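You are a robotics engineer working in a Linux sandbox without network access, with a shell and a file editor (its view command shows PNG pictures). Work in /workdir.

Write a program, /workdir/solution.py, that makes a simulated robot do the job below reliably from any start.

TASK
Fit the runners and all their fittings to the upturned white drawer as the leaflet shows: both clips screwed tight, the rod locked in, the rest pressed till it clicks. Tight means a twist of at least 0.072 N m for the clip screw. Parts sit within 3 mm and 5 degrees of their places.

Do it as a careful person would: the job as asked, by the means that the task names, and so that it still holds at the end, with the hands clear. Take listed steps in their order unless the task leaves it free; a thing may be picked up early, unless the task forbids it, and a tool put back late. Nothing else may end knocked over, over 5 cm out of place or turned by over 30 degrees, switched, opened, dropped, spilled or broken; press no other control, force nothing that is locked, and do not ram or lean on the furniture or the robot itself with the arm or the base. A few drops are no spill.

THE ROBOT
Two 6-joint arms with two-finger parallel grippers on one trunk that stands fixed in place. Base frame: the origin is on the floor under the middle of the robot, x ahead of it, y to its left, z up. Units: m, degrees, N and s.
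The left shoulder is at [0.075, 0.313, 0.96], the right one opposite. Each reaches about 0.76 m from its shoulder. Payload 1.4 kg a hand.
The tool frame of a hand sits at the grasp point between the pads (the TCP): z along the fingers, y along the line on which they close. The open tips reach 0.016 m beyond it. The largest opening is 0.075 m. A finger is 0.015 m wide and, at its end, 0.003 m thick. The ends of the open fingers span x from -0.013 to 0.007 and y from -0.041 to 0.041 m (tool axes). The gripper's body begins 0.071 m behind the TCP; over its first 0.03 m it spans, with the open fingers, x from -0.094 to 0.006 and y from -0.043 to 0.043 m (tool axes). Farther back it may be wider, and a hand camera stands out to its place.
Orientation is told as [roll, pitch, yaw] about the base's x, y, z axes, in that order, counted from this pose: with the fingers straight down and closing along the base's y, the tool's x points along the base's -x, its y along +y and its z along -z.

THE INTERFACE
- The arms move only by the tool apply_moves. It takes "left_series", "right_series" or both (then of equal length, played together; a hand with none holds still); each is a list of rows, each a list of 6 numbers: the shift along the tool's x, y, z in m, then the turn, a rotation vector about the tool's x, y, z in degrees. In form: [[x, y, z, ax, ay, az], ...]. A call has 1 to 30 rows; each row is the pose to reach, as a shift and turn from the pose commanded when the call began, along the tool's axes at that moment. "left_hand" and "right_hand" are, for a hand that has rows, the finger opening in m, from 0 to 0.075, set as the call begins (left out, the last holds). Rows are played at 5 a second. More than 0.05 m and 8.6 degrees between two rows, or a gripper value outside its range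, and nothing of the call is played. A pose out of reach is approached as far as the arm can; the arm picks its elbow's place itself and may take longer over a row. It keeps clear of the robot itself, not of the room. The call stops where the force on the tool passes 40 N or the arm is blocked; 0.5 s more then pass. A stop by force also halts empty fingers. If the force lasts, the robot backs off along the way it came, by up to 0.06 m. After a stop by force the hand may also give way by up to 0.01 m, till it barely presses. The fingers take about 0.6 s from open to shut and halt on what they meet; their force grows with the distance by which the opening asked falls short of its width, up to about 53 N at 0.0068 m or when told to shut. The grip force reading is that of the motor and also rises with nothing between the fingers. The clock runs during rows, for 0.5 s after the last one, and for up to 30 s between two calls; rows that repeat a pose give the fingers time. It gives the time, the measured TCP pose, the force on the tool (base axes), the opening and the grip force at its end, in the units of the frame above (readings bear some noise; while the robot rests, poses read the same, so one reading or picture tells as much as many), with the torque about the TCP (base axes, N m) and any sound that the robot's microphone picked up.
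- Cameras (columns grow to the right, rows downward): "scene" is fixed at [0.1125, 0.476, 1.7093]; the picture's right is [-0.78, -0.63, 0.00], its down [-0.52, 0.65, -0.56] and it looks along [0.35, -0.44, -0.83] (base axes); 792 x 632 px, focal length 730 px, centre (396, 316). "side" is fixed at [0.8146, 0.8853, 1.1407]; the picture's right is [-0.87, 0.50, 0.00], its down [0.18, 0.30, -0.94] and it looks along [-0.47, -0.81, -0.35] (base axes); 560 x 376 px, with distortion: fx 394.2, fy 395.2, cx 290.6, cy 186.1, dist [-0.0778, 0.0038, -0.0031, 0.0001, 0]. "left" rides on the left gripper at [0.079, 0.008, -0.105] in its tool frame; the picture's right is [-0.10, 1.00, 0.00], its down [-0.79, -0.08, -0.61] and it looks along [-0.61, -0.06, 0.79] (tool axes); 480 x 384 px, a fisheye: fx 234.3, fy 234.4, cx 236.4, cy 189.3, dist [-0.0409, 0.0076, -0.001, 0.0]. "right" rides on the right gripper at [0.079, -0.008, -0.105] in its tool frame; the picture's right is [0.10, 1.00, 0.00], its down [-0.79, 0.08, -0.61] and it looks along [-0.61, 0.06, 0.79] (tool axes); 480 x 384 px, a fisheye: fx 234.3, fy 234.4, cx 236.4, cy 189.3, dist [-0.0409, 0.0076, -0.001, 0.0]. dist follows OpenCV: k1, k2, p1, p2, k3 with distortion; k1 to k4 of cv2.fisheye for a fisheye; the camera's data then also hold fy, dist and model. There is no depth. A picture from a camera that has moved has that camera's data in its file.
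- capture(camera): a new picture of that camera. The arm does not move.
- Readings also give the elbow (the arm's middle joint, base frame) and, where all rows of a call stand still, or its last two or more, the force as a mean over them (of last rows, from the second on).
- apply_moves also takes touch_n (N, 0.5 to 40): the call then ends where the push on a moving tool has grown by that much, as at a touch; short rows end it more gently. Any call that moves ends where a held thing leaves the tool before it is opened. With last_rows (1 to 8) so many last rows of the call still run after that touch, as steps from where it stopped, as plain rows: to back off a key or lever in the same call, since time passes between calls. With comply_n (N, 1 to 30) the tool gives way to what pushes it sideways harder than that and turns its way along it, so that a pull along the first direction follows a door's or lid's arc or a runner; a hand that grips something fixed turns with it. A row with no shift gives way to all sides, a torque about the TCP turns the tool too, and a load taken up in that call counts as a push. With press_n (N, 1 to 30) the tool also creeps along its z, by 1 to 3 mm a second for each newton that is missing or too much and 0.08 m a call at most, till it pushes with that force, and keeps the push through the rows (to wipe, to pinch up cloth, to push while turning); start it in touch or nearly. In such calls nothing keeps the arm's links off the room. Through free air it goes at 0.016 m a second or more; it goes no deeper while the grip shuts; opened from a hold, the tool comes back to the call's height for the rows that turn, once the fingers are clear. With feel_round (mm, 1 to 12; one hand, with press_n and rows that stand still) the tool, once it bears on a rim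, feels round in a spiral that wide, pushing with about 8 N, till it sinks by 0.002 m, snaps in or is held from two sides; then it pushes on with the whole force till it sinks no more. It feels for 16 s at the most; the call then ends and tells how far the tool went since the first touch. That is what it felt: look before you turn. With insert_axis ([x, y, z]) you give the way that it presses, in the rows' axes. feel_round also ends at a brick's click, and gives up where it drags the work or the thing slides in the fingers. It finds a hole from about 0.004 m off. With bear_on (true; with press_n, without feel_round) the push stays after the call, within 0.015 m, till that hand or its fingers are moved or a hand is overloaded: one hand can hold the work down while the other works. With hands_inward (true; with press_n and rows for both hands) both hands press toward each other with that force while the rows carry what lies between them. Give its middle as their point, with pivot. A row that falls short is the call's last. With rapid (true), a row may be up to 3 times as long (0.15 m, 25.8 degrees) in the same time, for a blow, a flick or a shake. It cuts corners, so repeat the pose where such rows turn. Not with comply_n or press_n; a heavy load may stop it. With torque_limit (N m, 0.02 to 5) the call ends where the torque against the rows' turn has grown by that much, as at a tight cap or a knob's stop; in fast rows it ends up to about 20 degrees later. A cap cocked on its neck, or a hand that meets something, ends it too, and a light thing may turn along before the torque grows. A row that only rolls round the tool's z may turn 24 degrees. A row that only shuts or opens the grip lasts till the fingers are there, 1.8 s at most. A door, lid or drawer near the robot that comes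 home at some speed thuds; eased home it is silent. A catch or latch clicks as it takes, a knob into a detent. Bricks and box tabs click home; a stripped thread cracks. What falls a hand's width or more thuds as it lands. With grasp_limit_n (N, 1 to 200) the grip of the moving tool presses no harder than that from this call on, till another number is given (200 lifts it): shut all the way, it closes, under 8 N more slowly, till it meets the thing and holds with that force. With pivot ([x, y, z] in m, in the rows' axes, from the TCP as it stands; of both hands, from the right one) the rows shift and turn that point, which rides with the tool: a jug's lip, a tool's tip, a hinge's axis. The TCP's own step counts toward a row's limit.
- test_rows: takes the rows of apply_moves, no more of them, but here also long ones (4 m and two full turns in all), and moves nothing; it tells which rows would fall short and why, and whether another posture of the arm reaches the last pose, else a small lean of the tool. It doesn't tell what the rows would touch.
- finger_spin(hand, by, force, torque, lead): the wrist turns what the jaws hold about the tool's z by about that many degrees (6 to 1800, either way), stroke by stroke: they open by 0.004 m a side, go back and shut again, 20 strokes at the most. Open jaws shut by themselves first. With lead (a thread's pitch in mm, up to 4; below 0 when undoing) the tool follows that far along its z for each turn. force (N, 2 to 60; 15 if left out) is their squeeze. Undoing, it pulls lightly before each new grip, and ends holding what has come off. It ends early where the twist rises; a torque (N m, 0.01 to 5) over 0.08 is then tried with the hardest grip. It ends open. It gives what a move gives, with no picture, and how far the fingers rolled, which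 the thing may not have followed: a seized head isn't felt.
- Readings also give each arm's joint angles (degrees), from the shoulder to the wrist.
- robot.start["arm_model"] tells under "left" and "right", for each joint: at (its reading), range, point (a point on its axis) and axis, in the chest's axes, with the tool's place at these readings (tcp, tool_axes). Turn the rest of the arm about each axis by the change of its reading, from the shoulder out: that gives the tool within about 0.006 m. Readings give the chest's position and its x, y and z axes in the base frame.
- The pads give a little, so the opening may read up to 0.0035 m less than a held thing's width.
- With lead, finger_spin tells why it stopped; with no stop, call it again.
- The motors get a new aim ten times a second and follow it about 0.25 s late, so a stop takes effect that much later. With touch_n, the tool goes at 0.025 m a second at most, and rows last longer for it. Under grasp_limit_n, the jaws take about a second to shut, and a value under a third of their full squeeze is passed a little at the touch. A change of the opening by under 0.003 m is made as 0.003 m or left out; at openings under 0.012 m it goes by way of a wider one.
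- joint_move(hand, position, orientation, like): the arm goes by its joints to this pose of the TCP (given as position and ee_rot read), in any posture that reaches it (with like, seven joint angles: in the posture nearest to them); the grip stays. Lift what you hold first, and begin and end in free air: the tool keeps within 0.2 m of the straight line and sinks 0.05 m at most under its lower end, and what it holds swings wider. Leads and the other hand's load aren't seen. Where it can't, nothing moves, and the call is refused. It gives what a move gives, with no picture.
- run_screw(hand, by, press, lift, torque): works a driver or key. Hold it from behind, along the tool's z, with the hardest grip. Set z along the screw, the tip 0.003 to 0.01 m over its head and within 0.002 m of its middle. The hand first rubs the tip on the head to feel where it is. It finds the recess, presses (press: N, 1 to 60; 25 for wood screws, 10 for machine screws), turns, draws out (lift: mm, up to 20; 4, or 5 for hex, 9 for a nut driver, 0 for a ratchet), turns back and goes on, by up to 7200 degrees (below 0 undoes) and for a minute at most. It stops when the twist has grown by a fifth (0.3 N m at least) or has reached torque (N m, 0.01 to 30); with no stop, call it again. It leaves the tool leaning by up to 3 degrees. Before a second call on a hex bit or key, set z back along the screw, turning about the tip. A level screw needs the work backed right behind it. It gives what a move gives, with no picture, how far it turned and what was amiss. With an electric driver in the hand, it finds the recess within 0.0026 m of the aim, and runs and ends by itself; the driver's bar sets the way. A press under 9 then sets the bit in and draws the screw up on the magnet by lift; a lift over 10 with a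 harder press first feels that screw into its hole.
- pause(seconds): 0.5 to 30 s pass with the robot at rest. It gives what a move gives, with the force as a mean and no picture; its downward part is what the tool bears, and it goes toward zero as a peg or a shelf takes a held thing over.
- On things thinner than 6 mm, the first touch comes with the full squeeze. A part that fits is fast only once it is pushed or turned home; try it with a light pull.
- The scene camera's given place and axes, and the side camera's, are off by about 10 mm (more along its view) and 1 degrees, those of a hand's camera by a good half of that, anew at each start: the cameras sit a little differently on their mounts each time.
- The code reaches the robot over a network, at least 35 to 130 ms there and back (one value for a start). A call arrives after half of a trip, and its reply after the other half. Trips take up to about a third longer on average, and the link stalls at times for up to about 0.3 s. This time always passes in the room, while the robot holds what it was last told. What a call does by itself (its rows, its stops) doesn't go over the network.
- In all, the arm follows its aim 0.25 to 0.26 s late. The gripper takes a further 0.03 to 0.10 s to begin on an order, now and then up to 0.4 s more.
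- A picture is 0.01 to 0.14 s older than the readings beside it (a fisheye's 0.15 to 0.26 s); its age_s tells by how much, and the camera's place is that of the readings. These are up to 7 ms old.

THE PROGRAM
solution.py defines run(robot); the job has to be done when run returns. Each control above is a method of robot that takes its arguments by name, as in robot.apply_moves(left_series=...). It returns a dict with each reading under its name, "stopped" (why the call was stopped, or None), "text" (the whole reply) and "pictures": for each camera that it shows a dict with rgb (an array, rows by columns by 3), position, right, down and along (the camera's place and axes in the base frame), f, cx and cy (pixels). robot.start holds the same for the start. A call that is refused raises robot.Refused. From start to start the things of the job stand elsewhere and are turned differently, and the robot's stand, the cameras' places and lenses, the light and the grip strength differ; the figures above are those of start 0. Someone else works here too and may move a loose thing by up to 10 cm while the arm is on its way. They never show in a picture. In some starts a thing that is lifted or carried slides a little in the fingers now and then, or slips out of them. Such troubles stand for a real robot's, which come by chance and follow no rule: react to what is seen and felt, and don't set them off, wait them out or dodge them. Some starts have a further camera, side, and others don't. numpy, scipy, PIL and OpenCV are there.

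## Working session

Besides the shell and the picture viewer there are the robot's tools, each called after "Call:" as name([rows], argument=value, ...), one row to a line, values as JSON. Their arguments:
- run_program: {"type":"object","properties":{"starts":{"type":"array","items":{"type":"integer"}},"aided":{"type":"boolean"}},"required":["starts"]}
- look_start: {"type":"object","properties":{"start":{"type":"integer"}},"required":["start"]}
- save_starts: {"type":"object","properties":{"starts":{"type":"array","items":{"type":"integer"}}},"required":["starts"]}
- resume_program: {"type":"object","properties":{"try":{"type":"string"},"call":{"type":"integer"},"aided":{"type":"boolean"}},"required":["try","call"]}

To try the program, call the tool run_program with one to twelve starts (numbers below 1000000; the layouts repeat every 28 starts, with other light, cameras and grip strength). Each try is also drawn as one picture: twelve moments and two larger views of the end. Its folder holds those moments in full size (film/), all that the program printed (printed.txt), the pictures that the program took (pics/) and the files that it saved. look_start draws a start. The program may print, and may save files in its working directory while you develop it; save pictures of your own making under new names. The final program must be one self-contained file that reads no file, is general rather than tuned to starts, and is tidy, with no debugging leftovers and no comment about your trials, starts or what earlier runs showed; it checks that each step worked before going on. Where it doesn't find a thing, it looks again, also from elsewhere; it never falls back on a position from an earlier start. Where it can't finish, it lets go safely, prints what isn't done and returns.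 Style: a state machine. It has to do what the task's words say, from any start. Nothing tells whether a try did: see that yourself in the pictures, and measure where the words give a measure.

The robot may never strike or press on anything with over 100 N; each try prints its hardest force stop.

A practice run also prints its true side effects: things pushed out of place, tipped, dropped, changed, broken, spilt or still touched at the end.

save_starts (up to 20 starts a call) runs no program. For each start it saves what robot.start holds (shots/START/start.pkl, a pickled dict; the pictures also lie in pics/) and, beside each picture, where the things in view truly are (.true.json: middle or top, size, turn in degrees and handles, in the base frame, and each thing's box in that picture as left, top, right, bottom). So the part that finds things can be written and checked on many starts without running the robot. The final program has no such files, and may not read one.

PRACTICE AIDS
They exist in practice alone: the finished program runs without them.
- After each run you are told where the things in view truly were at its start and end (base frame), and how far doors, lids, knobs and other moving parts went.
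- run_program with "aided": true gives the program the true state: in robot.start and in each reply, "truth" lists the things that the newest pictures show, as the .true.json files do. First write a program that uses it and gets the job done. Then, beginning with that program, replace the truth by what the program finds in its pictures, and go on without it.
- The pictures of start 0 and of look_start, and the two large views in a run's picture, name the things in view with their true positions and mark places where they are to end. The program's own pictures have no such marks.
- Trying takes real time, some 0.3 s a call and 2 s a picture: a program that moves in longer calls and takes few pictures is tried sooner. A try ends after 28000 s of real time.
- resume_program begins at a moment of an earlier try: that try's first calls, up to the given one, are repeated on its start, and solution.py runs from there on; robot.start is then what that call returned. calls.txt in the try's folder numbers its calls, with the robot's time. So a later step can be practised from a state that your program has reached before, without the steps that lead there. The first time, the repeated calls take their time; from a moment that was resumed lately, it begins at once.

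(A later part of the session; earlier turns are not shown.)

```bash
cd /workdir; cat src/d_models.py src/f_scene.py
```

```text
# ---------------------------------------------------------------- the job's things, in mm
# The board frame has its origin on the table under the middle of the board, with x away from the robot.
# A part's frame has its origin on the face that bears when the part is home, with z up and x as the board's.

TABLE_HEIGHT = 0.72
BOARD_TOP, FLOOR_TOP = 18, 85
CLIP_AT, RUNNER_AT = vec(-88, 72, FLOOR_TOP), vec(5, 114, FLOOR_TOP)
CLIP_TOP, RUNNER_TOP = CLIP_AT + vec(0, 0, 12), RUNNER_AT + vec(0, 0, 22)
CLIP_PEGS, RUNNER_PEGS = [(-4, -17), (-18, 18)], [(-85, 4), (75, 4)]


def clip_solids(side):
    return [box('black', -11, 26, -26, 26, 0, 12), box('black', -26, -11, -9, 26, 0, 12),
            round_hole('deep', -12, 0, 2.4, 12), round_hole('deep', 12, 12, 3.1, 12),
            slot_hole('deep', 14, -14, 14.8, 5.7, 12)] + [peg('black', x, y, 2.8, -6, 0, sides=12) for x, y in CLIP_PEGS]


def screw_solids(side):
    return [lathe('steel', 0, 0, [(4.5, 0), (4.5, 3), (3.6, 4)], sides=16), peg('steel', 0, 0, 2, -18, 0, sides=12)]


def wheel_solids(side):
    return [peg('grey', 0, 0, 10.8, 0, 9.8), peg('grey', 0, 0, 2.8, -7, 0, sides=12)]


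def lever_solids(side):
    return [soft_box('red', -21, 21, -7, 7, 0, 9.7, 1.2), soft_box('red', 13, 21, -7, 7, 6, 17.6, 1.2),
            box('red', -6, 8, -2.5, 2.5, -7, 0)]


def runner_solids(side):
    holes = [round_hole('deep', -100, 0, 3.2, 21.8), slot_hole('deep', 0, 0, 30.8, 5.8, 21.8),
             slot_hole('deep', 94, 0, 14.6, 5.8, 21.8)]
    lugs = [box('steel', x - 15, x + 15, 11, 13, 21.8, 37.5) for x in (-59, 59)]
    return [box('steel', -117, 117, -13, 13, 0, 21.8)] + holes + lugs \
        + [peg('steel', x, y, 2.8, -6, 0, sides=12) for x, y in RUNNER_PEGS]


def damper_solids(side):
    return [soft_box('blue', -26, 26, -8, 8, 0, 15.7, 1.5), box('blue', -21, 9, -2.5, 2.5, -6, 0),
            peg('steel', 0, 8, 1.7, -42, -26, 0, 10), box('ivory', -47, -42, -4.8, 4.8, 2.5, 13.5)]


def buffer_solids(side):
    return [lathe('black', 0, 0, [(7.8, 0), (7.8, 11), (7, 13), (5, 14)]), peg('black', 0, 0, 2.8, -7, 0, sides=12)]


def bearing_solids(side):
    paint = 'ivory' if side > 0 else 'black'
    return [box(paint, -13.8, -4.6, -10.8, 10.8, 0, 21.6), box(paint, 4.6, 13.8, -10.8, 10.8, 0, 21.6),
            box(paint, -4.6, 4.6, -10.8, 10.8, 0, 7.5), box(paint, -7, 7, -2.5, 2.5, -6, 0)]


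def rod_solids(side):
    return [peg('steel', 0, 0, 4.1, -124, 124, 0, 12)] + [peg('grey', 0, 0, 9.6, x - 4, x + 4, 0, 16) for x in (-97, 97)]


def lock_solids(side):
    return [soft_box('orange', -14, 14, -11, 11, 0, 8.6, 1), box('orange', -4, 4, -10, 10, -5, 0)]


class Kind:
    """A kind of part, as it lies on the left side: its places, what it goes into, how deep, how high it is let go, its weight."""

    def __init__(self, name, solids, slot, seat, host, depth, folds, stands=0, weight=0.0):
        self.name, self.solids, self.slot, self.seat, self.weight = name, solids, slot, seat, weight
        self.host, self.depth, self.folds, self.stands = host, depth * MM, folds, stands * MM


ROUND = 0
KINDS = {k.name: k for k in (
    Kind('clip', clip_solids, vec(-115, 285, BOARD_TOP), CLIP_AT, 'drawer', 6, 1),
    Kind('screw', screw_solids, vec(-135, 345, BOARD_TOP + 8), CLIP_TOP + vec(-12, 0, 0), 'clip', 18, ROUND, 5),
    Kind('wheel', wheel_solids, vec(-80, 345, BOARD_TOP), CLIP_TOP + vec(12, 12, 0), 'clip', 7, ROUND),
    Kind('lever', lever_solids, vec(-31, 285, BOARD_TOP), CLIP_TOP + vec(13, -14, 0), 'clip', 7, 1),
    Kind('runner', runner_solids, vec(0, 212, BOARD_TOP), RUNNER_AT, 'drawer', 6, 1, weight=1.3),
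    Kind('damper', damper_solids, vec(76, 275, BOARD_TOP), RUNNER_TOP + vec(6, 0, 0), 'runner', 6, 1),
    Kind('buffer', buffer_solids, vec(-25, 345, BOARD_TOP), RUNNER_TOP + vec(-100, 0, 0), 'runner', 7, ROUND),
    Kind('bearing', bearing_solids, vec(40, 330, BOARD_TOP), RUNNER_TOP + vec(94, 0, 0), 'runner', 6, 2),
    Kind('rod', rod_solids, vec(0, 395, 36), RUNNER_TOP * vec(1, 0, 1) + vec(94, 0, 12), 'bearing', 14, 2, weight=0.8),
    Kind('lock', lock_solids, vec(105, 330, BOARD_TOP), RUNNER_TOP + vec(94, 0, 22), 'bearing', 5, 2))}


def both_sides(solids):
    return solids + mirrored(solids, -1)


def table_solids():
    return [box('table', -195.5, 520, -605, 590, -30, 0)]


def board_solids():
    top = BOARD_TOP
    stops = [box('block', 96, 137.5, 140.5, 152.5, top, 29.5), box('block', -132, -102, 155.7, 167.7, top, 29.5),
             box('block', -145.5, -133.7, 130, 167.7, top, 29.5)]
    slots = [slot_hole('pit', 105, 330, 8.6, 20, top), slot_hole('pit', -30, 285, 14.8, 5.8, top),
             slot_hole('pit', 70, 275, 30.8, 5.8, top), slot_hole('pit', 40, 330, 14.8, 5.8, top),
             round_hole('pit', -80, 345, 3.1, top), round_hole('pit', -25, 345, 3.1, top), round_hole('pit', -135, 345, 2.3, top)]
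    slots += [round_hole('pit', x - 115, y + 285, 3.1, top) for x, y in CLIP_PEGS]
    slots += [round_hole('pit', x, y + 212, 3.1, top) for x, y in RUNNER_PEGS]
    cradle = [box('block', x - 5, x + 5, 395 + a, 395 + b, top, 37.5) for x in (-60, 60) for a, b in ((4.6, 10), (-10, -4.6))]
    return [box('board', -175, 175, -430, 430, 0, top)] + both_sides(stops + slots) + cradle


def driver_solids():
    y, z = -395, 33
    rails = [box('block', -105, 100, y + a, y + a + 5, BOARD_TOP, 25) for a in (-23, 18)]
    return rails + [peg('yellow', y, z, 15, -108, -92, 0, 12), lathe('black', y, z, [(17, -92), (17, -55), (13, -25)], 0, 12),
                    peg('yellow', y, z, 13, -25, -2, 0, 12), peg('steel', y, z, 3, -2, 100, 0, 8)]


def drawer_solids():
    holes = [round_hole('bore', *(CLIP_AT[:2] + at), 3.1, FLOOR_TOP) for at in CLIP_PEGS]
    holes += [round_hole('bore', *(RUNNER_AT[:2] + at), 3.1, FLOOR_TOP) for at in RUNNER_PEGS]
    half = [box('white', -115, 125, 127.8, 140, BOARD_TOP, 98), round_hole('bore', -100, 72, 2.3, FLOOR_TOP)] + holes
    return [box('white', -115, 125, -127.8, 127.8, BOARD_TOP, FLOOR_TOP), box('white', 112.6, 125, -96.2, 96.2, FLOOR_TOP, 98),
            box('walnut', -132.8, -114.9, -154.8, 154.8, BOARD_TOP, 110)] + both_sides(half)


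# ---------------------------------------------------------------- the gripper, in mm and in its tool frame

FINGER = [(9.6, 6.8, -3.9, 0, 0, 2.5, 3.4), (8.2, 6.5, -5.4, 0, 0, 3.1, 3.8), (-4.3, 6.7, -16.5, 0.6, 0, 5.2, 5.7),
          (-17.3, 6.9, -28.9, 1.5, 0.9, 7.5, 8.2), (-33.7, 7.1, -43.1, 2.7, 1.8, 14.1, 14.9),
          (-46.7, 7, -58, 3.4, 3.4, 19.7, 20.6), (-55.9, 7.6, -80.4, 5.6, 4.9, 22.8, 24.5), (-67.6, 8.2, -92, 7.5, 6, 24.6, 24.6)]
LONG_FINGER = FINGER[:-1] + [(-74.4, 4, -73, 7.5, 8.9, 25.4, 22.3)]
TIP, WIDEST = 10.9 * MM, 0.075


def finger_solids(profile, x0, x1):
    """A finger whose pad lies in the plane y = 0, and its slide."""
    rings = [[[near, a, z], [far, b, z], [near, c, z], [far, d, z]] for z, near, far, a, b, c, d in profile]
    return [('hand', np.array(upper + lower, float)) for upper, lower in zip(rings, rings[1:])] + [box('hand', x0, x1, -35, 20, -77, -69.5)]


def palm_solids():
    return [box('hand', -84, 0, -36.9, 36.9, -91.3, -75.9), peg('hand', -44, 0, 28.8, -165, -91.5, sides=12)]


class Gripper:
    """The bodies of a hand and the place where its camera is meant to sit."""

    def __init__(self, hand):
        self.side = side = SIGN[hand]
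        self.fingers = [Shape(mirrored(finger_solids(LONG_FINGER, -33.4, 7.7), side), 2),
                        Shape(mirrored(finger_solids(FINGER, -93.7, -46.3), -side), 2)]
        self.palm = Shape(palm_solids(), 3)
        along = unit(vec(-0.6085, -0.06 * side, 0.7914))
        right = unit(np.cross(along, EZ))
        self.camera = pose(np.c_[right, np.cross(along, right), along], (0.0798, 0.0078 * side, -0.11))

    def bodies(self, opening, T=np.eye(4)):
        half = self.side * opening / 2
        return [Body(self.fingers[0], T @ pose(None, (0, half, 0))), Body(self.fingers[1], T @ pose(None, (0, -half, 0))),
                Body(self.palm, T)]

# ---------------------------------------------------------------- what is known of the scene

class Part:
    """One part: where it belongs, where it is (T) and in what state: slot, loose, lost, held, set (in its holes) or home."""

    def __init__(self, kind, hand):
        self.kind, self.hand, self.side = kind, hand, SIGN[hand]
        self.name = kind.name if kind.name == 'rod' else f'{hand} {kind.name}'
        self.shape = Shape(mirrored(kind.solids(self.side), self.side), 3 if kind.name in ('runner', 'rod') else 1.5)
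        flip = vec(1, self.side, 1) * MM
        self.slot = pose(None, kind.slot * flip)
        self.seat = pose(turn(EZ, 90) if kind.name == 'rod' else None, kind.seat * flip)
        self.T, self.state = self.slot, 'slot'
        self.axis = EX if kind.name == 'rod' else EZ if kind.folds == ROUND else None
        spins = [np.eye(3)] if self.axis is None else [turn(self.axis, a) for a in range(0, 360, 15)]
        self.twins = np.array([turn(EZ, a) @ R for a in (0, 180)[:max(kind.folds, 1)] for R in spins])
        self.hull = self.shape.V[ConvexHull(self.shape.V).vertices]
        self.balance = np.average([s.V.mean(0) for s in self.shape.solids], 0, [ConvexHull(s.V).volume for s in self.shape.solids])
        self.rests, self.grips = self._rests(), None
        self.pegs = vec(0, 0, 0) if kind.name == 'rod' else self.shape.V[self.shape.V[:, 2] < -MM].mean(0) * vec(1, 1, 0)
        self.hint = self.doubted = self.presumed = None
        self.failed, self.tries, self.raked, self.touched = [], 0, 0, False

    def _rests(self):
        """The part's downward directions when it lies on a flat top, each with the tilt that it then survives."""
        V = self.hull
        if self.axis is not None:
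            V = V[np.abs(V[:, 1]) < 0.01 * MM]
            V = np.vstack([V + 0.05 * EY, V - 0.05 * EY])
        hull, rests = ConvexHull(V), []
        for e in hull.equations:
            height = -(e[:3] @ self.balance + e[3])
            if any(between(e[:3], d) < 2 for down, _ in rests for d in self.twins @ down) or height > 0.04:
                continue
            flat = (V[np.abs(V @ e[:3] + e[3]) < 0.05 * MM] - self.balance) @ facing(e[:3]).T
            margin = math.degrees(math.atan2(-ConvexHull(flat[:, :2]).equations[:, 2].max(), height))
            if margin > 2:
                rests.append((e[:3], margin))
        return rests

    def body(self, T=None):
        return Body(self.shape, self.T if T is None else T, self.name)

    def nearest(self, T, goal):
        """Of the poses that look the same as T, the one nearest to goal."""
        R = max(T[:3, :3] @ self.twins, key=lambda R: np.sum(R * goal[:3, :3]))
        if self.axis is not None:
            R = R @ exp3(self.axis * (log3(R.T @ goal[:3, :3]) @ self.axis))
        return pose(R, T[:3, 3])

    def apart(self, A, B):
        """How far the part's farthest point moves from one pose to the other."""
        return float(np.linalg.norm(apply(self.nearest(A, B), self.hull) - apply(B, self.hull), axis=1).max())


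def facing(down):
    """The least turn that makes this direction point down."""
    axis = np.cross(down, -EZ)
    return turn(axis if norm(axis) > 1e-6 else EY, between(down, -EZ))


class Scene:
    def __init__(self):
        self.table = Body(Shape(table_solids(), 20), np.eye(4), 'table')
        self.board = Body(Shape(board_solids(), 4), np.eye(4), 'board')
        self.driver = Body(Shape(driver_solids(), 10), np.eye(4), 'driver')
        self.drawer = Body(Shape(drawer_solids(), 3), np.eye(4), 'drawer')
        self.parts = [Part(kind, hand) for kind in KINDS.values() for hand in SIGN if (kind.name, hand) != ('rod', 'right')]

    def part(self, kind, hand):
        return next(p for p in self.parts if p.kind.name == kind and p.hand == hand)

    def bodies(self, *states, without=None):
        return [p.body() for p in self.parts if p.state in states and p is not without]

    def landmarks(self, without=None):
        return [self.board, self.drawer] + self.bodies('slot', 'home', without=without)

    def surroundings(self, without=None):
        return [self.table, self.driver] + self.bodies('loose', 'set', without=without)

    def locate(self, view, covariance, without=None, start=None):
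        """Corrects a view's pose by the board and what is fixed on it; covariance is about the camera's place."""
        moving, fixed, eye = self.landmarks(without), self.surroundings(without), view.T[:3, 3]
        prior = np.linalg.inv(covariance)

        def merit(fit):
            x = offset_of(fit.M, eye)
            return fit.score - min(0.012 * x @ prior @ x, 0.15 if fit.count > 300 else 1.0)

        spread = view.focal[0] * (math.sqrt(np.trace(covariance[3:, 3:])) + math.sqrt(np.trace(covariance[:3, :3])) / 0.2)
        fits = [Fit([view], moving, fixed, eye, prior, start, (5, 3.5, 2.5, 1.5))]
        if merit(fits[0]) < 0.55 or spread > 10 and start is None:
            for start in best_swings(view, moving, fixed, min(max(2 * spread, 10), 36), (-4, -2, 0, 2, 4) if spread > 12 else (0,), 3):
                fits.append(Fit([view], moving, fixed, eye, prior, start, (10, 8, 6, 4, 2.5, 1.5)))
                if merit(fits[-1]) > 0.6:
                    break
        best = max(fits, key=merit)
        return best, merit(best)


def about(covariance, old, new):
    """The covariance of a shift and turn about one point, told about another."""
    A = np.eye(6)
    A[:3, 3:] = np.cross(np.eye(3), new - old).T
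    return A @ covariance @ A.T


def look(arm, scene, without=None, load=None):
    """A picture from the hand whose pose is found from the scene; the arm learns from it. load is a body in the tool frame."""
    view, tool = arm.view(), arm.pose()
    fingers = view.own
    view.own = fingers + ([] if load is None else [load.moved(inv(arm.mount))])
    eye = view.T[:3, 3]
    doubt = 4 * about(arm.calibration.doubt(arm.q), tool[:3, 3], eye)
    start = search_board(view, scene, np.eye(4), 0.09, 8)[1] if arm.calibration.last is None else None
    fit, view.score = scene.locate(view, doubt, without, start)
    if view.score > 0.4 and fit.count > 60:
        view.T = inv(fit.M) @ view.T
        tool = view.T @ inv(arm.mount)
        arm.calibration.learn(arm.q, arm.lag(), tool, *(about(C, eye, tool[:3, 3]) for C in (doubt, fit.covariance)))
    view.tool, view.own = tool, fingers
    return view


def search_board(view, scene, middle, reach, swing):
    """The score and the pose of the board that fits the view best, within this reach and swing of a pose."""
    bodies = [scene.board, scene.drawer]
    edges = Edges(view, [b.moved(middle) for b in bodies], [scene.table.moved(middle)] + view.riders(), 150)
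    if len(edges) < 20:
        return 0.0, middle
    steps = np.linspace(-reach, reach, 41 if reach < 0.1 else 61)
    shifts = np.array([[x, y, 0] for x in steps for y in steps])
    places, totals = [], []
    for yaw in np.linspace(-swing, swing, 2 * round(swing / 3) + 1):
        M = nudge(np.r_[0, 0, 0, 0, 0, math.radians(yaw)], middle[:3, 3])
        P, _, normal = edges.place(M)
        pixels = view.project((P[:, None] + shifts).reshape(-1, 3))
        pure = edges.response(pixels.reshape(len(P), -1, 2), normal, 2.5)[1] * view.inside(pixels).reshape(len(P), -1)
        totals.append(edges.weight @ (pure ** 2 / (pure ** 2 + 2.0 ** 2)))
        places += [shifted(M @ middle, shift) for shift in shifts]
    found = []
    for i in np.argsort(-np.concatenate(totals))[:200]:
        if len(found) < 4 and all(gap(places[i], T)[0] > 0.1 * reach + 0.005 for _, T, _ in found):
            fit = Fit([view], [b.moved(places[i]) for b in bodies], [], places[i][:3, 3], stiffness(0.02, 2),
                      None, (14, 10, 8, 6, 4, 2.5, 1.5))
            found.append((fit.score * (fit.count > 150), places[i], fit.M @ places[i]))
    return max(found, key=lambda f: f[0])[::2]


def find_board(pictures, scene):
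    """The board's pose in the base frame from the first picture that shows it, or None."""
    for camera in ('scene', 'side', 'left', 'right'):
        if camera in pictures:
            view = View(pictures[camera])
            score, T = search_board(view, scene, pose(None, (0.45, 0, TABLE_HEIGHT)), 0.24, 18)
            if score > 0.35:
                eye = view.T[:3, 3]
                ray = T[:3, 3] - eye
                return pose(turn(EZ, math.degrees(math.atan2(T[1, 0], T[0, 0]))), eye + ray * (TABLE_HEIGHT - eye[2]) / ray[2])
    return None
```

```bash
cd /workdir; cat src/i_find.py; cat src/x_run.py src/x_dev.py src/x_mode.py src/x_all.py; cat tools/lg.sh; cat tools/brief.py
```

```text
# ---------------------------------------------------------------- finding parts

WOOD, NEUTRAL, RED, ORANGE, BLUE = range(5)
WOODEN = ('table', 'board', 'block', 'walnut', 'pit')
FAMILY = np.array([WOOD if name in WOODEN else {'red': RED, 'orange': ORANGE, 'blue': BLUE}.get(name, NEUTRAL) for name in PAINTS])
TINTS = {'board': (0, 0, 0), 'table': (-0.2, -0.26, -0.26), 'white': (0.17, 0.3, 0.54)}
LIGHTNESS = {'black': -1.05, 'steel': -0.2, 'grey': -0.25, 'ivory': 0.1}


def main_paint(part):
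    return part.shape.solids[0].paint


def colours_of(view, bodies):
    """Each pixel's colour family and lightness, judged against the wood and the drawer in the same picture."""
    if view.colours is None:
        logs = np.log(cv2.GaussianBlur(view.rgb, (0, 0), 0.7) + 3)
        y, x = np.mgrid[4:view.height:8, 4:view.width:8].reshape(2, -1)
        rays = view.rays(np.c_[x, y])
        depth, _, _, paint, _ = cast(view.T[:3, 3], rays, bodies)
        paint[~view.inside(np.c_[x, y]) | ~on_table(view.T[:3, 3] + rays * np.minimum(depth, 9)[:, None])] = 0
        known = [logs[y, x][paint == PAINT[name]] - tint for name, tint in TINTS.items()]
        known = np.vstack(known) if sum(map(len, known)) > 10 else np.log(COLOURS[[PAINT['board']]])
        logs -= np.median(known - known[:, 1:2], 0) + np.median(known[:, 1])
        red, blue = logs[..., 0] - logs[..., 1], logs[..., 2] - logs[..., 1]
        cool, light = blue - red, logs[..., 1]
        rules = [(red > 0.26) & (blue < -0.55 * red) & (cool < np.interp(light, (-1.8, -0.8), (-1.3, -0.55))), (red > 0.5), cool > 0.75,
                 cool > np.interp(light, (-1.9, -1.5, -1.15, -0.5), (-0.25, -0.12, 0.02, 0.16))]
        view.colours = np.select(rules, [ORANGE, RED, BLUE, NEUTRAL], WOOD).astype(np.uint8), light
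    return view.colours


def on_table(points):
    """Whether points lie where nothing but the table and the job's things is to be seen."""
    x, y = points[:, 0], points[:, 1]
    behind = np.where(y > 0, 0.283, 0.235) + 0.2 * (np.abs(y) > 0.54)
    return (points[:, 2] > -0.001) & (x > -0.1945) & (x < behind) & (y > -0.6) & (y < 0.58)


class Patch:
    """The pixels of a view round a place: what is known to lie there, and where something else shows."""

    def __init__(self, view, scene, part=None, centre=None, radius=None):
        bodies = scene.landmarks(part) + scene.surroundings(part) + view.riders()
        family, light = colours_of(view, bodies)
        self.view, self.eye = view, view.T[:3, 3]
        low, high = vec(0, 0), vec(view.width, view.height)
        if centre is not None:
            middle, reach = view.project(centre)[0], 1.15 * view.focal[0] * radius / max(norm(centre - self.eye), 0.05) + 3
            low, high = np.clip(middle - reach, low, high - 4), np.clip(middle + reach, low + 4, high)
        window = np.s_[int(low[1]):int(high[1]), int(low[0]):int(high[0])]
        y, x = np.mgrid[window]
        self.size, self.pixels = x.shape, np.c_[x.ravel(), y.ravel()].astype(float)
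        self.rays = view.rays(self.pixels)
        self.depth, _, _, paint, normal = cast(self.eye, self.rays, bodies)
        self.behind = self.eye + self.rays * np.minimum(self.depth, 9)[:, None]
        fair = view.inside(self.pixels) & on_table(self.behind) & self._shrunk(self.depth > 0.095, 4)
        wood = self._shrunk(fair & (FAMILY[paint] == WOOD) & (paint > 0))
        white = self._shrunk(fair & (paint == PAINT['white']) & (normal[:, 2] > 0.9))
        self.rgb, self.light, shows = view.rgb[window], light[window].ravel(), family[window].ravel()
        dark = self.light < (np.median(self.light[white]) if white.any() else 0) - 0.45
        self.plain = wood | white
        self.shows = np.where(wood | white & ((shows != NEUTRAL) | dark), shows, WOOD)
        self.shows[white & (shows == WOOD) & dark] = NEUTRAL
        self.family = shows

    def _shrunk(self, mask, by=2):
        return cv2.erode(mask.reshape(self.size).astype(np.uint8), disk(by)).ravel() > 0

    def blobs(self, family):
        """The connected areas of one colour family, as lists of pixel numbers."""
        mask = cv2.morphologyEx((self.shows == family).reshape(self.size).astype(np.uint8), cv2.MORPH_OPEN, disk(0.9))
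        count, labels = cv2.connectedComponents(cv2.dilate(mask, disk(1.4)))
        labels = (labels * mask).ravel()
        at = np.flatnonzero(labels)
        return [at[labels[at] == k] for k in range(1, count)]

    def filled(self, mask):
        """The mask with those pixels of its blurred rim that are more like its inside than like what lies round it."""
        def mean(where):
            weight = where.reshape(self.size).astype(np.float32)
            share = cv2.GaussianBlur(weight, (0, 0), 2.0)[..., None] + 1e-6
            return cv2.GaussianBlur(self.rgb * weight[..., None], (0, 0), 2.0) / share

        rim = ~self._shrunk(~mask, 2)
        inside, outside = (((self.rgb - mean(where)) ** 2).sum(2).ravel() for where in (mask, ~rim))
        return mask | rim & self.plain & (inside < outside)

    def drawn(self, body):
        """The pixels in which the body would show, and the colour family of each."""
        depth, _, _, paint, _ = cast(self.eye, self.rays, [body])
        return depth < self.depth + 0.001, FAMILY[paint]

    def cover(self, body):
        """How many of the body's pixels lie before a plain background, and how many of those have its colours."""
        drawn, family = self.drawn(body)
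        drawn &= self.plain
        return vec(drawn.sum(), (self.shows == family)[drawn].sum())


class Spot:
    """A place where a picture shows something that isn't accounted for."""

    def __init__(self, patch, pixels, family):
        behind = patch.behind[pixels]
        ray = unit(patch.rays[pixels].mean(0))
        self.ground = float(np.percentile(behind[:, 2], 30))
        far = (self.ground + 0.007 - patch.eye[2]) / min(ray[2], -0.05)
        self.place, self.family, self.far = patch.eye + far * ray, family, far
        self.area = len(pixels) * (far / patch.view.focal[0]) ** 2
        self.light = float(np.median(patch.light[pixels]))
        self.girth = math.sqrt(np.linalg.eigvalsh(np.cov(patch.pixels[pixels].T))[0] + 0.1) * 4 * far / patch.view.focal[0]

    def unlike(self, part):
        """How badly the spot's size and shade suit the part."""
        paint = main_paint(part)
        if FAMILY[paint] != self.family:
            return math.inf
        size = math.log(self.area / (0.22 * ConvexHull(part.hull).area))
        shade = self.light - LIGHTNESS.get(list(PAINTS)[paint], self.light)
        return (size / (1.1 if size < 0 else 0.5)) ** 2 + (shade / 0.55) ** 2 + self.far / 0.25


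def spots_in(view, scene, part=None):
    patch = Patch(view, scene, part)
    spots = [Spot(patch, pixels, family) for family in (NEUTRAL, RED, ORANGE, BLUE) for pixels in patch.blobs(family) if len(pixels) > 14]
    return [s for s in spots if s.area > 25 * MM * MM and s.girth > 0.0045 and s.far < 0.42]


def even_turns(step):
    """Downward directions spread evenly over the sphere."""
    n = int(41253 / step ** 2)
    z, a = 1 - (2 * np.arange(n) + 1) / n, np.arange(n) * math.pi * (3 - math.sqrt(5))
    return np.c_[np.sqrt(1 - z * z) * np.cos(a), np.sqrt(1 - z * z) * np.sin(a), z]


def orientations(part):
    """Orientations to try for a loose part, each with the number of its rest, or -1 if it leans."""
    if part.axis is None:
        downs = even_turns(13)
    else:
        downs = np.array([turn(EY, a) @ part.axis for a in range(0, 181, 6)])
    yaws = lambda step: np.array([turn(EZ, a) for a in range(0, 360, step)])
    flat = np.vstack([yaws(4) @ facing(down) for down, _ in part.rests])
    others = np.vstack([yaws(12) @ facing(down) for down in downs])
    return np.vstack([flat, others]), np.r_[np.repeat(np.arange(len(part.rests)), 90), np.full(len(others), -1)]


class Sighting:
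    """The pose of a part near a place, from its outline and edges in some views."""

    def __init__(self, part, views, scene, space, place):
        self.part, self.views, self.space = part, views, space
        self.fixed = scene.landmarks(part) + scene.surroundings(part)
        self.patches = [Patch(v, scene, part, place, 1.5 * part.shape.radius + 0.012) for v in views]
        self.masks = [self._mask(patch, place) for patch in self.patches]
        self.score, self.lead, self.T = 0.0, 0.0, None
        if max(mask.sum() for mask in self.masks) < 20:
            return
        self.ranked = sorted((self.polished(*guess) for guess in self._guesses()), key=lambda found: -found[0])
        self.score, self.T = self.ranked[0][:2]
        self.lead = self.score - max([s for s, T, *_ in self.ranked if part.apart(T, self.T) > 0.004], default=0.0)

    def _mask(self, patch, place):
        mask, way = np.zeros(len(patch.pixels), bool), unit(place - patch.eye)
        blobs = patch.blobs(FAMILY[main_paint(self.part)])
        misses = [np.linalg.norm(patch.rays[b] - way, axis=1).min() * norm(place - patch.eye) for b in blobs]
        near = [(len(b) / (1 + (miss / 0.006) ** 2), i) for i, (b, miss) in enumerate(zip(blobs, misses)) if miss < 0.02]
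        if near:
            first = blobs[max(near)[1]]
            for b in blobs:
                spread = np.linalg.norm(patch.rays[b] - patch.rays[first].mean(0), axis=1).max() * norm(place - patch.eye)
                mask[b] = b is first or (spread < self.part.shape.radius and len(b) > 8)
            mask = patch.filled(mask)
            patch.shows[mask] = FAMILY[main_paint(self.part)]
        return mask

    def _tangents(self):
        """Planes through the cameras that touch the outline, and whether the part surely ends there."""
        normals, offsets, sure, grounds = [], [], [], []
        for patch, mask in zip(self.patches, self.masks):
            if mask.sum() < 20:
                continue
            px, ground = patch.pixels[mask], np.percentile(patch.behind[mask, 2], 20)
            hidden = (~patch.plain | (patch.behind[:, 2] > ground + 0.003)) & ~mask
            hidden = cv2.dilate(hidden.reshape(patch.size).astype(np.uint8), disk(2)).ravel()[mask] > 0
            grounds.append(ground)
            for a in np.arange(16) * math.pi / 8:
                u = vec(math.cos(a), math.sin(a))
                i = (px @ u).argmax()
                edge = px[i] + 0.5 * u
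                rays = patch.view.rays(np.array([edge, edge + vec(-u[1], u[0])]))
                normals.append(unit(np.cross(rays[1], rays[0])))
                offsets.append(normals[-1] @ patch.eye)
                sure.append(not hidden[i])
        return np.array(normals), np.array(offsets), np.array(sure), min(grounds)

    def _guesses(self):
        part, family = self.part, FAMILY[main_paint(self.part)]
        N, D, sure, ground = self._tangents()
        V = np.vstack([s.V for s in part.shape.solids if FAMILY[s.paint] == family])
        V = V[ConvexHull(V).vertices].astype(np.float32)
        R, rests = orientations(part)
        reach = np.vstack([((N @ some).astype(np.float32) @ V.T).max(2) for some in np.array_split(R, 1 + len(R) // 500)])
        A, b = np.vstack([N, EZ]), np.c_[D - reach, ground - (R[:, 2] @ part.hull.T).min(1)]
        weight = np.r_[np.where(sure, 1, 0.02), 6.0]
        p = b * weight @ A @ np.linalg.inv(A.T @ (A * weight[:, None]))
        miss = (p @ A.T - b) / MM
        miss[:, :-1] = np.where(sure, miss[:, :-1], np.minimum(miss[:, :-1], 0))
        cost = np.log1p((miss / 0.8) ** 2).mean(1)
        corners = part.hull[::1 + len(part.hull) // 24] @ R.transpose(0, 2, 1) + p[:, None]
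        cost += 0.5 * (corners[..., 2] < self.space.height(corners) - 0.003).mean(1)
        guesses = []
        for wanted, more in [(rests == k, 1) for k, rest in enumerate(part.rests) if rest[1] > 9] + [(rests >= 0, 4), (rests < 0, 6)]:
            count = len(guesses) + more
            for i in np.flatnonzero(wanted)[np.argsort(cost[wanted])][:400]:
                T = pose(R[i], p[i])
                if len(guesses) < count and all(angle(part.nearest(T, G)[:3, :3].T @ G[:3, :3]) > 22 for G, _ in guesses):
                    guesses.append((T, part.rests[rests[i]][1] if rests[i] >= 0 else 0))
        return guesses

    def polished(self, T, steadiness):
        """A guess moved on to the pictures' edges, with its score; steadiness is the tilt that its rest survives, if it has one."""
        part, flat = self.part, steadiness > 0
        prior = stiffness((0.0015, 0.0015, 0.0004), (1.5, 1.5, 8)) if flat else stiffness((0.0015, 0.0015, 0.001), 8)
        body = part.body(T)
        fit = Fit(self.views, [body], self.fixed, body.centre(), prior, None, (4, 2.5, 1.5), 150)
        T = fit.M @ T
        both = either = 0
        for patch, mask in zip(self.patches, self.masks):
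            drawn, family = patch.drawn(part.body(T))
            drawn &= patch.plain
            both += (drawn & (patch.shows == family)).sum()
            either += (drawn | mask).sum()
        overlap = both / max(either, 1)
        corners = apply(T, part.hull)
        lowest = (corners[:, 2] - self.space.height(corners)).min()
        leans = self.space.height(corners, 2).max() > corners[:, 2].min() + 0.005
        unlikely = np.interp(steadiness, (5, 15), (0.06, 0)) if flat else 0.045 if leans else 0.1
        return 0.6 * overlap + 0.4 * fit.score - unlikely - 0.02 * min(max(abs(lowest) / MM - 1.5, 0), 2), T, overlap, fit.score, flat

def fmt(a):
    if isinstance(a,(float,np.floating)): return f'{a:.4g}'
    if isinstance(a,np.ndarray): return '['+' '.join(f'{x:.1f}' for x in a.ravel())+']'
    if isinstance(a,(tuple,list)): return '('+' '.join(map(fmt,a))+')'
    return str(a)
SPY=None
def note(*a): log(f'{SPY.t:5.0f} '+' '.join(map(fmt,a)))
def truth_of(job,part,near):
    if not SPY.truth or BOARD is None: return None
    L=[t for t in SPY.truth if NAMES[part.kind.name] in t['name']]
    if not L: return None
    t=min(L,key=lambda t:norm(t['centre']-BOARD-near))
    return t if norm(t['centre']-BOARD-near)<0.12 else None
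def told(job,part,near):
    t=truth_of(job,part,near)
    return '' if t is None else 'TRUE'+fmt(((t['centre']-BOARD)*1e3,t['yaw'],t['tilt']))
def told_off(job,part,T):
    c=part.body(T).centre();t=truth_of(job,part,c)
    return f'tilt {between(T[:3,2],EZ):.0f}'+('' if t is None else f"/{t['tilt']} ERR"+fmt((c+BOARD-t['centre'])*1e3))
VIEWS=open('views.pk','wb')
def note_view(job,view,expected):
    SPY.pics+=1
    d=keep(view,hand=job.arm.hand,n=SPY.pics,call=SPY.n,tool=view.tool,held=job.held,part=job.part and job.part.name,parts=[(p.state,p.T) for p in job.scene.parts],q=job.arm.q,mount=job.arm.mount);del d['rgb']
    pickle.dump(d,VIEWS);VIEWS.flush();note(f'  view {SPY.pics} #{SPY.n}',round(view.score,2),off(view.tool,expected))
def att(T): return f"lean{between(T[:3,2],-EZ):.0f}{'c' if T[2,0]<-0.05 else 'f'} cz{T[2,1]:.1f}"
def note_part(job): note('==',job.part.name,job.part.state,job.part.tries,f'#{SPY.n}',job.part.body().centre()*1e3,f'tilt {between(job.part.T[:3,2],EZ):.0f}')
def note_take(job,t):
    if t is None: return note('take NONE')
    G=inv(t.held);note(f'take {t.plan.arm.hand[0].upper()} {t.strain:.1f}/{t.cost:.1f} w{t.width*1e3:.0f} o{t.opening*1e3:.0f}',att(t.tool),'tip',apply(G,(0,0,TIP))*1e3,'c',G[:3,1],'ROUGH'*t.rough)
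def note_leave(job,L): note('leave',L and (L[1],att(L[0]@inv(job.held)),L[0][:3,3]*1e3,f'tilt {between(L[0][:3,2],EZ):.0f}'))
def run(robot):
    global SPY,BOARD
    SPY=robot=Spy(robot);BOARD=true_board(robot)[:3,3] if robot.start.get('truth') else None
    scene=Scene();board=find_board(robot.start['pictures'],scene);note('board',board[:3,3]*1e3)
    job=Job(robot,scene,board);DEV(job);state,troubles=job.choose,0;skipped=[]
    while troubles<25:
        if state is None:
            job.part=next((p for p in job.order if p.state!='home'),None)
            if job.part is None or job.held is not None: break
            skipped.append(job.part);note('GIVE UP',job.part.name)
            job.order=[p for p in job.order if p is not job.part and not(p.kind.host==job.part.kind.name and job.part.hand in(p.hand,'left' if p.kind.name=='rod' else ''))];state=job.choose
        if robot.t>LIMIT and job.held is None: note('TIME');break
        try: state=state()
        except Exception as e:
            note('TROUBLE',state.__name__,repr(e)[:100],traceback.format_exc()[-700:] if not isinstance(e,Trouble) else [f.name for f in traceback.extract_tb(e.__traceback__)][1:-1]);state=job.recover;troubles+=1+4*(not isinstance(e,Trouble))
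    job.finish();note('END',stamp(robot))
    print('left:',[p.name for p in skipped+job.order if p.state!='home'],'troubles',troubles,stamp(robot)[:40])

import pickle,os,time,traceback,resource
np.set_printoptions(precision=2,suppress=True,linewidth=200)
LOG=open('log.txt','w',buffering=1)
def log(*a): print(*a,file=LOG)
NAMES={'clip':'locking clip','screw':'clip screw','wheel':'height wheel','lever':'release lever','runner':'runner','damper':'soft close damper','buffer':'end buffer','bearing':'rod bearing','rod':'pinion rod','lock':'rod lock'}
def true_board(robot):
    t=[t for t in robot.start['truth'] if t['name']=='right runner'][0]['centre']
    return pose(None,(t[0],t[1]+0.212,0.72))
class Spy:
    def __init__(s,robot): s.r=robot;s.start=robot.start;s.Refused=robot.Refused;s.n=0;s.pics=0;s.real={};s.t0=time.time();s.truth=robot.start.get('truth');s.t=0
    def __getattr__(s,name):
        def call(**k):
            t0=time.time();r=getattr(s.r,name)(**k);s.real[name]=s.real.get(name,0)+time.time()-t0;s.n+=1;s.t=r.get('t',s.t)
            if r.get('truth'): s.truth=r['truth']
            extra={a:b for a,b in r.items() if a not in('text','pictures','truth','t','taken','stops so far','head pan, tilt') and not a.startswith(('left_','right_','chest')) and 'joints allow' not in a and b}
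            if extra: log(f'   #{s.n} t={s.t:.0f}',name,extra)
            return r
        return call
def told(robot,board,part,near):
    L=[t for t in robot.truth if NAMES[part.kind.name] in t['name']]
    if not L: return None
    t=min(L,key=lambda t:norm(t['centre']-board[:3,3]-near))
    return ((t['centre']-board[:3,3])*1e3).round(0),t['yaw'],t['tilt'],((np.array(t['foot_top_z'])-.72)*1e3).round(0)
def off(A,B): return np.r_[(A-B)[:3,3]*1e3,np.degrees(log3(A[:3,:3]@B[:3,:3].T))]
def stamp(robot): return f"sim {robot.t:.0f} calls {robot.n} real {time.time()-robot.t0:.0f} cpu {time.process_time():.0f} rss {resource.getrusage(0).ru_maxrss//1024} "+' '.join(f'{k} {v:.0f}' for k,v in robot.real.items())
def keep(view,**more):
    return dict(rgb=view.rgb.astype(np.uint8),T=view.T.copy(),focal=view.focal,middle=view.middle,dist=view.dist,model=view.model,own=[b.T for b in view.own],score=getattr(view,'score',0),**more)
START=int(os.getcwd().split('start')[1]) if 'start' in os.getcwd() else 0
LIMIT=800
def DEV(job):
    hand='left' if START//28%2==0 else 'right'
    job.order=[p for p in job.order if p.hand==hand and p.kind.name not in('rod',)]
LIMIT=2700
def DEV(job): pass
#!/bin/sh
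# lg.sh run_start t0 t1 [extra exclusion]
awk -v a=$2 -v b=$3 '{t=$1; if ($1 ~ /^#/) {t=substr($2,3)} } t+0>=a && t+0<=b' /workdir/runs/$1/log.txt | grep -v " go [0-9]* 0$\|view \|cover${4:+\\|$4}" | sed 's/-0\.0/0/g; s/\.0\b//g' | cut -c1-170
"""one line per part: time, events.  usage: brief.py rundir..."""
import sys,re
for d in sys.argv[1:]:
    print('#',d);cur=None;out='';t0=0
    def flush(t):
        if cur: print(f'{t0:5d} +{t-t0:<4d}{cur}:',re.sub(r'(.)\1{3,}',lambda m:m.group(1)+str(len(m.group(0))),out))
    for l in open(d+'/log.txt'):
        m=re.match(r'\s*(\d+) (\S+) ?(.*)',l)
        if not m: continue
        t,k,r=int(m[1]),m[2],m[3]
        if k=='==':
            w=r.split();n=' '.join(w[:1 if w[0]=='rod' else 2]);st=w[1 if w[0]=='rod' else 2]
            if n!=cur: flush(t);cur,out,t0=n,'',t
            out+=' '+{'slot':'S','loose':'L','lost':'?','set':'='}[st]
        elif k=='take': out+='N' if 'NONE' in r else 'R' if 'ROUGH' in r else 't'
        elif k=='dab': out+='.'
        elif k=='push': out+='P' if 'snap' in r or 'click' in r else 'p'
        elif k=='laid': out+='_'
        elif k=='shut': out+='g' if float(r.split()[0])>0.003 else '0'
        elif k=='stroke': out+='s' if 'True' in r else 'x'
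        elif k=='twist': out+='T'
        elif k=='check': out+='c'
        elif k=='swept': out+='~'
        elif k=='rake': out+='k'
        elif k=='pull': out+='u'
        elif k=='TROUBLE': out+='!'
        elif k=='GIVE': out+='#'
    flush(t)
```

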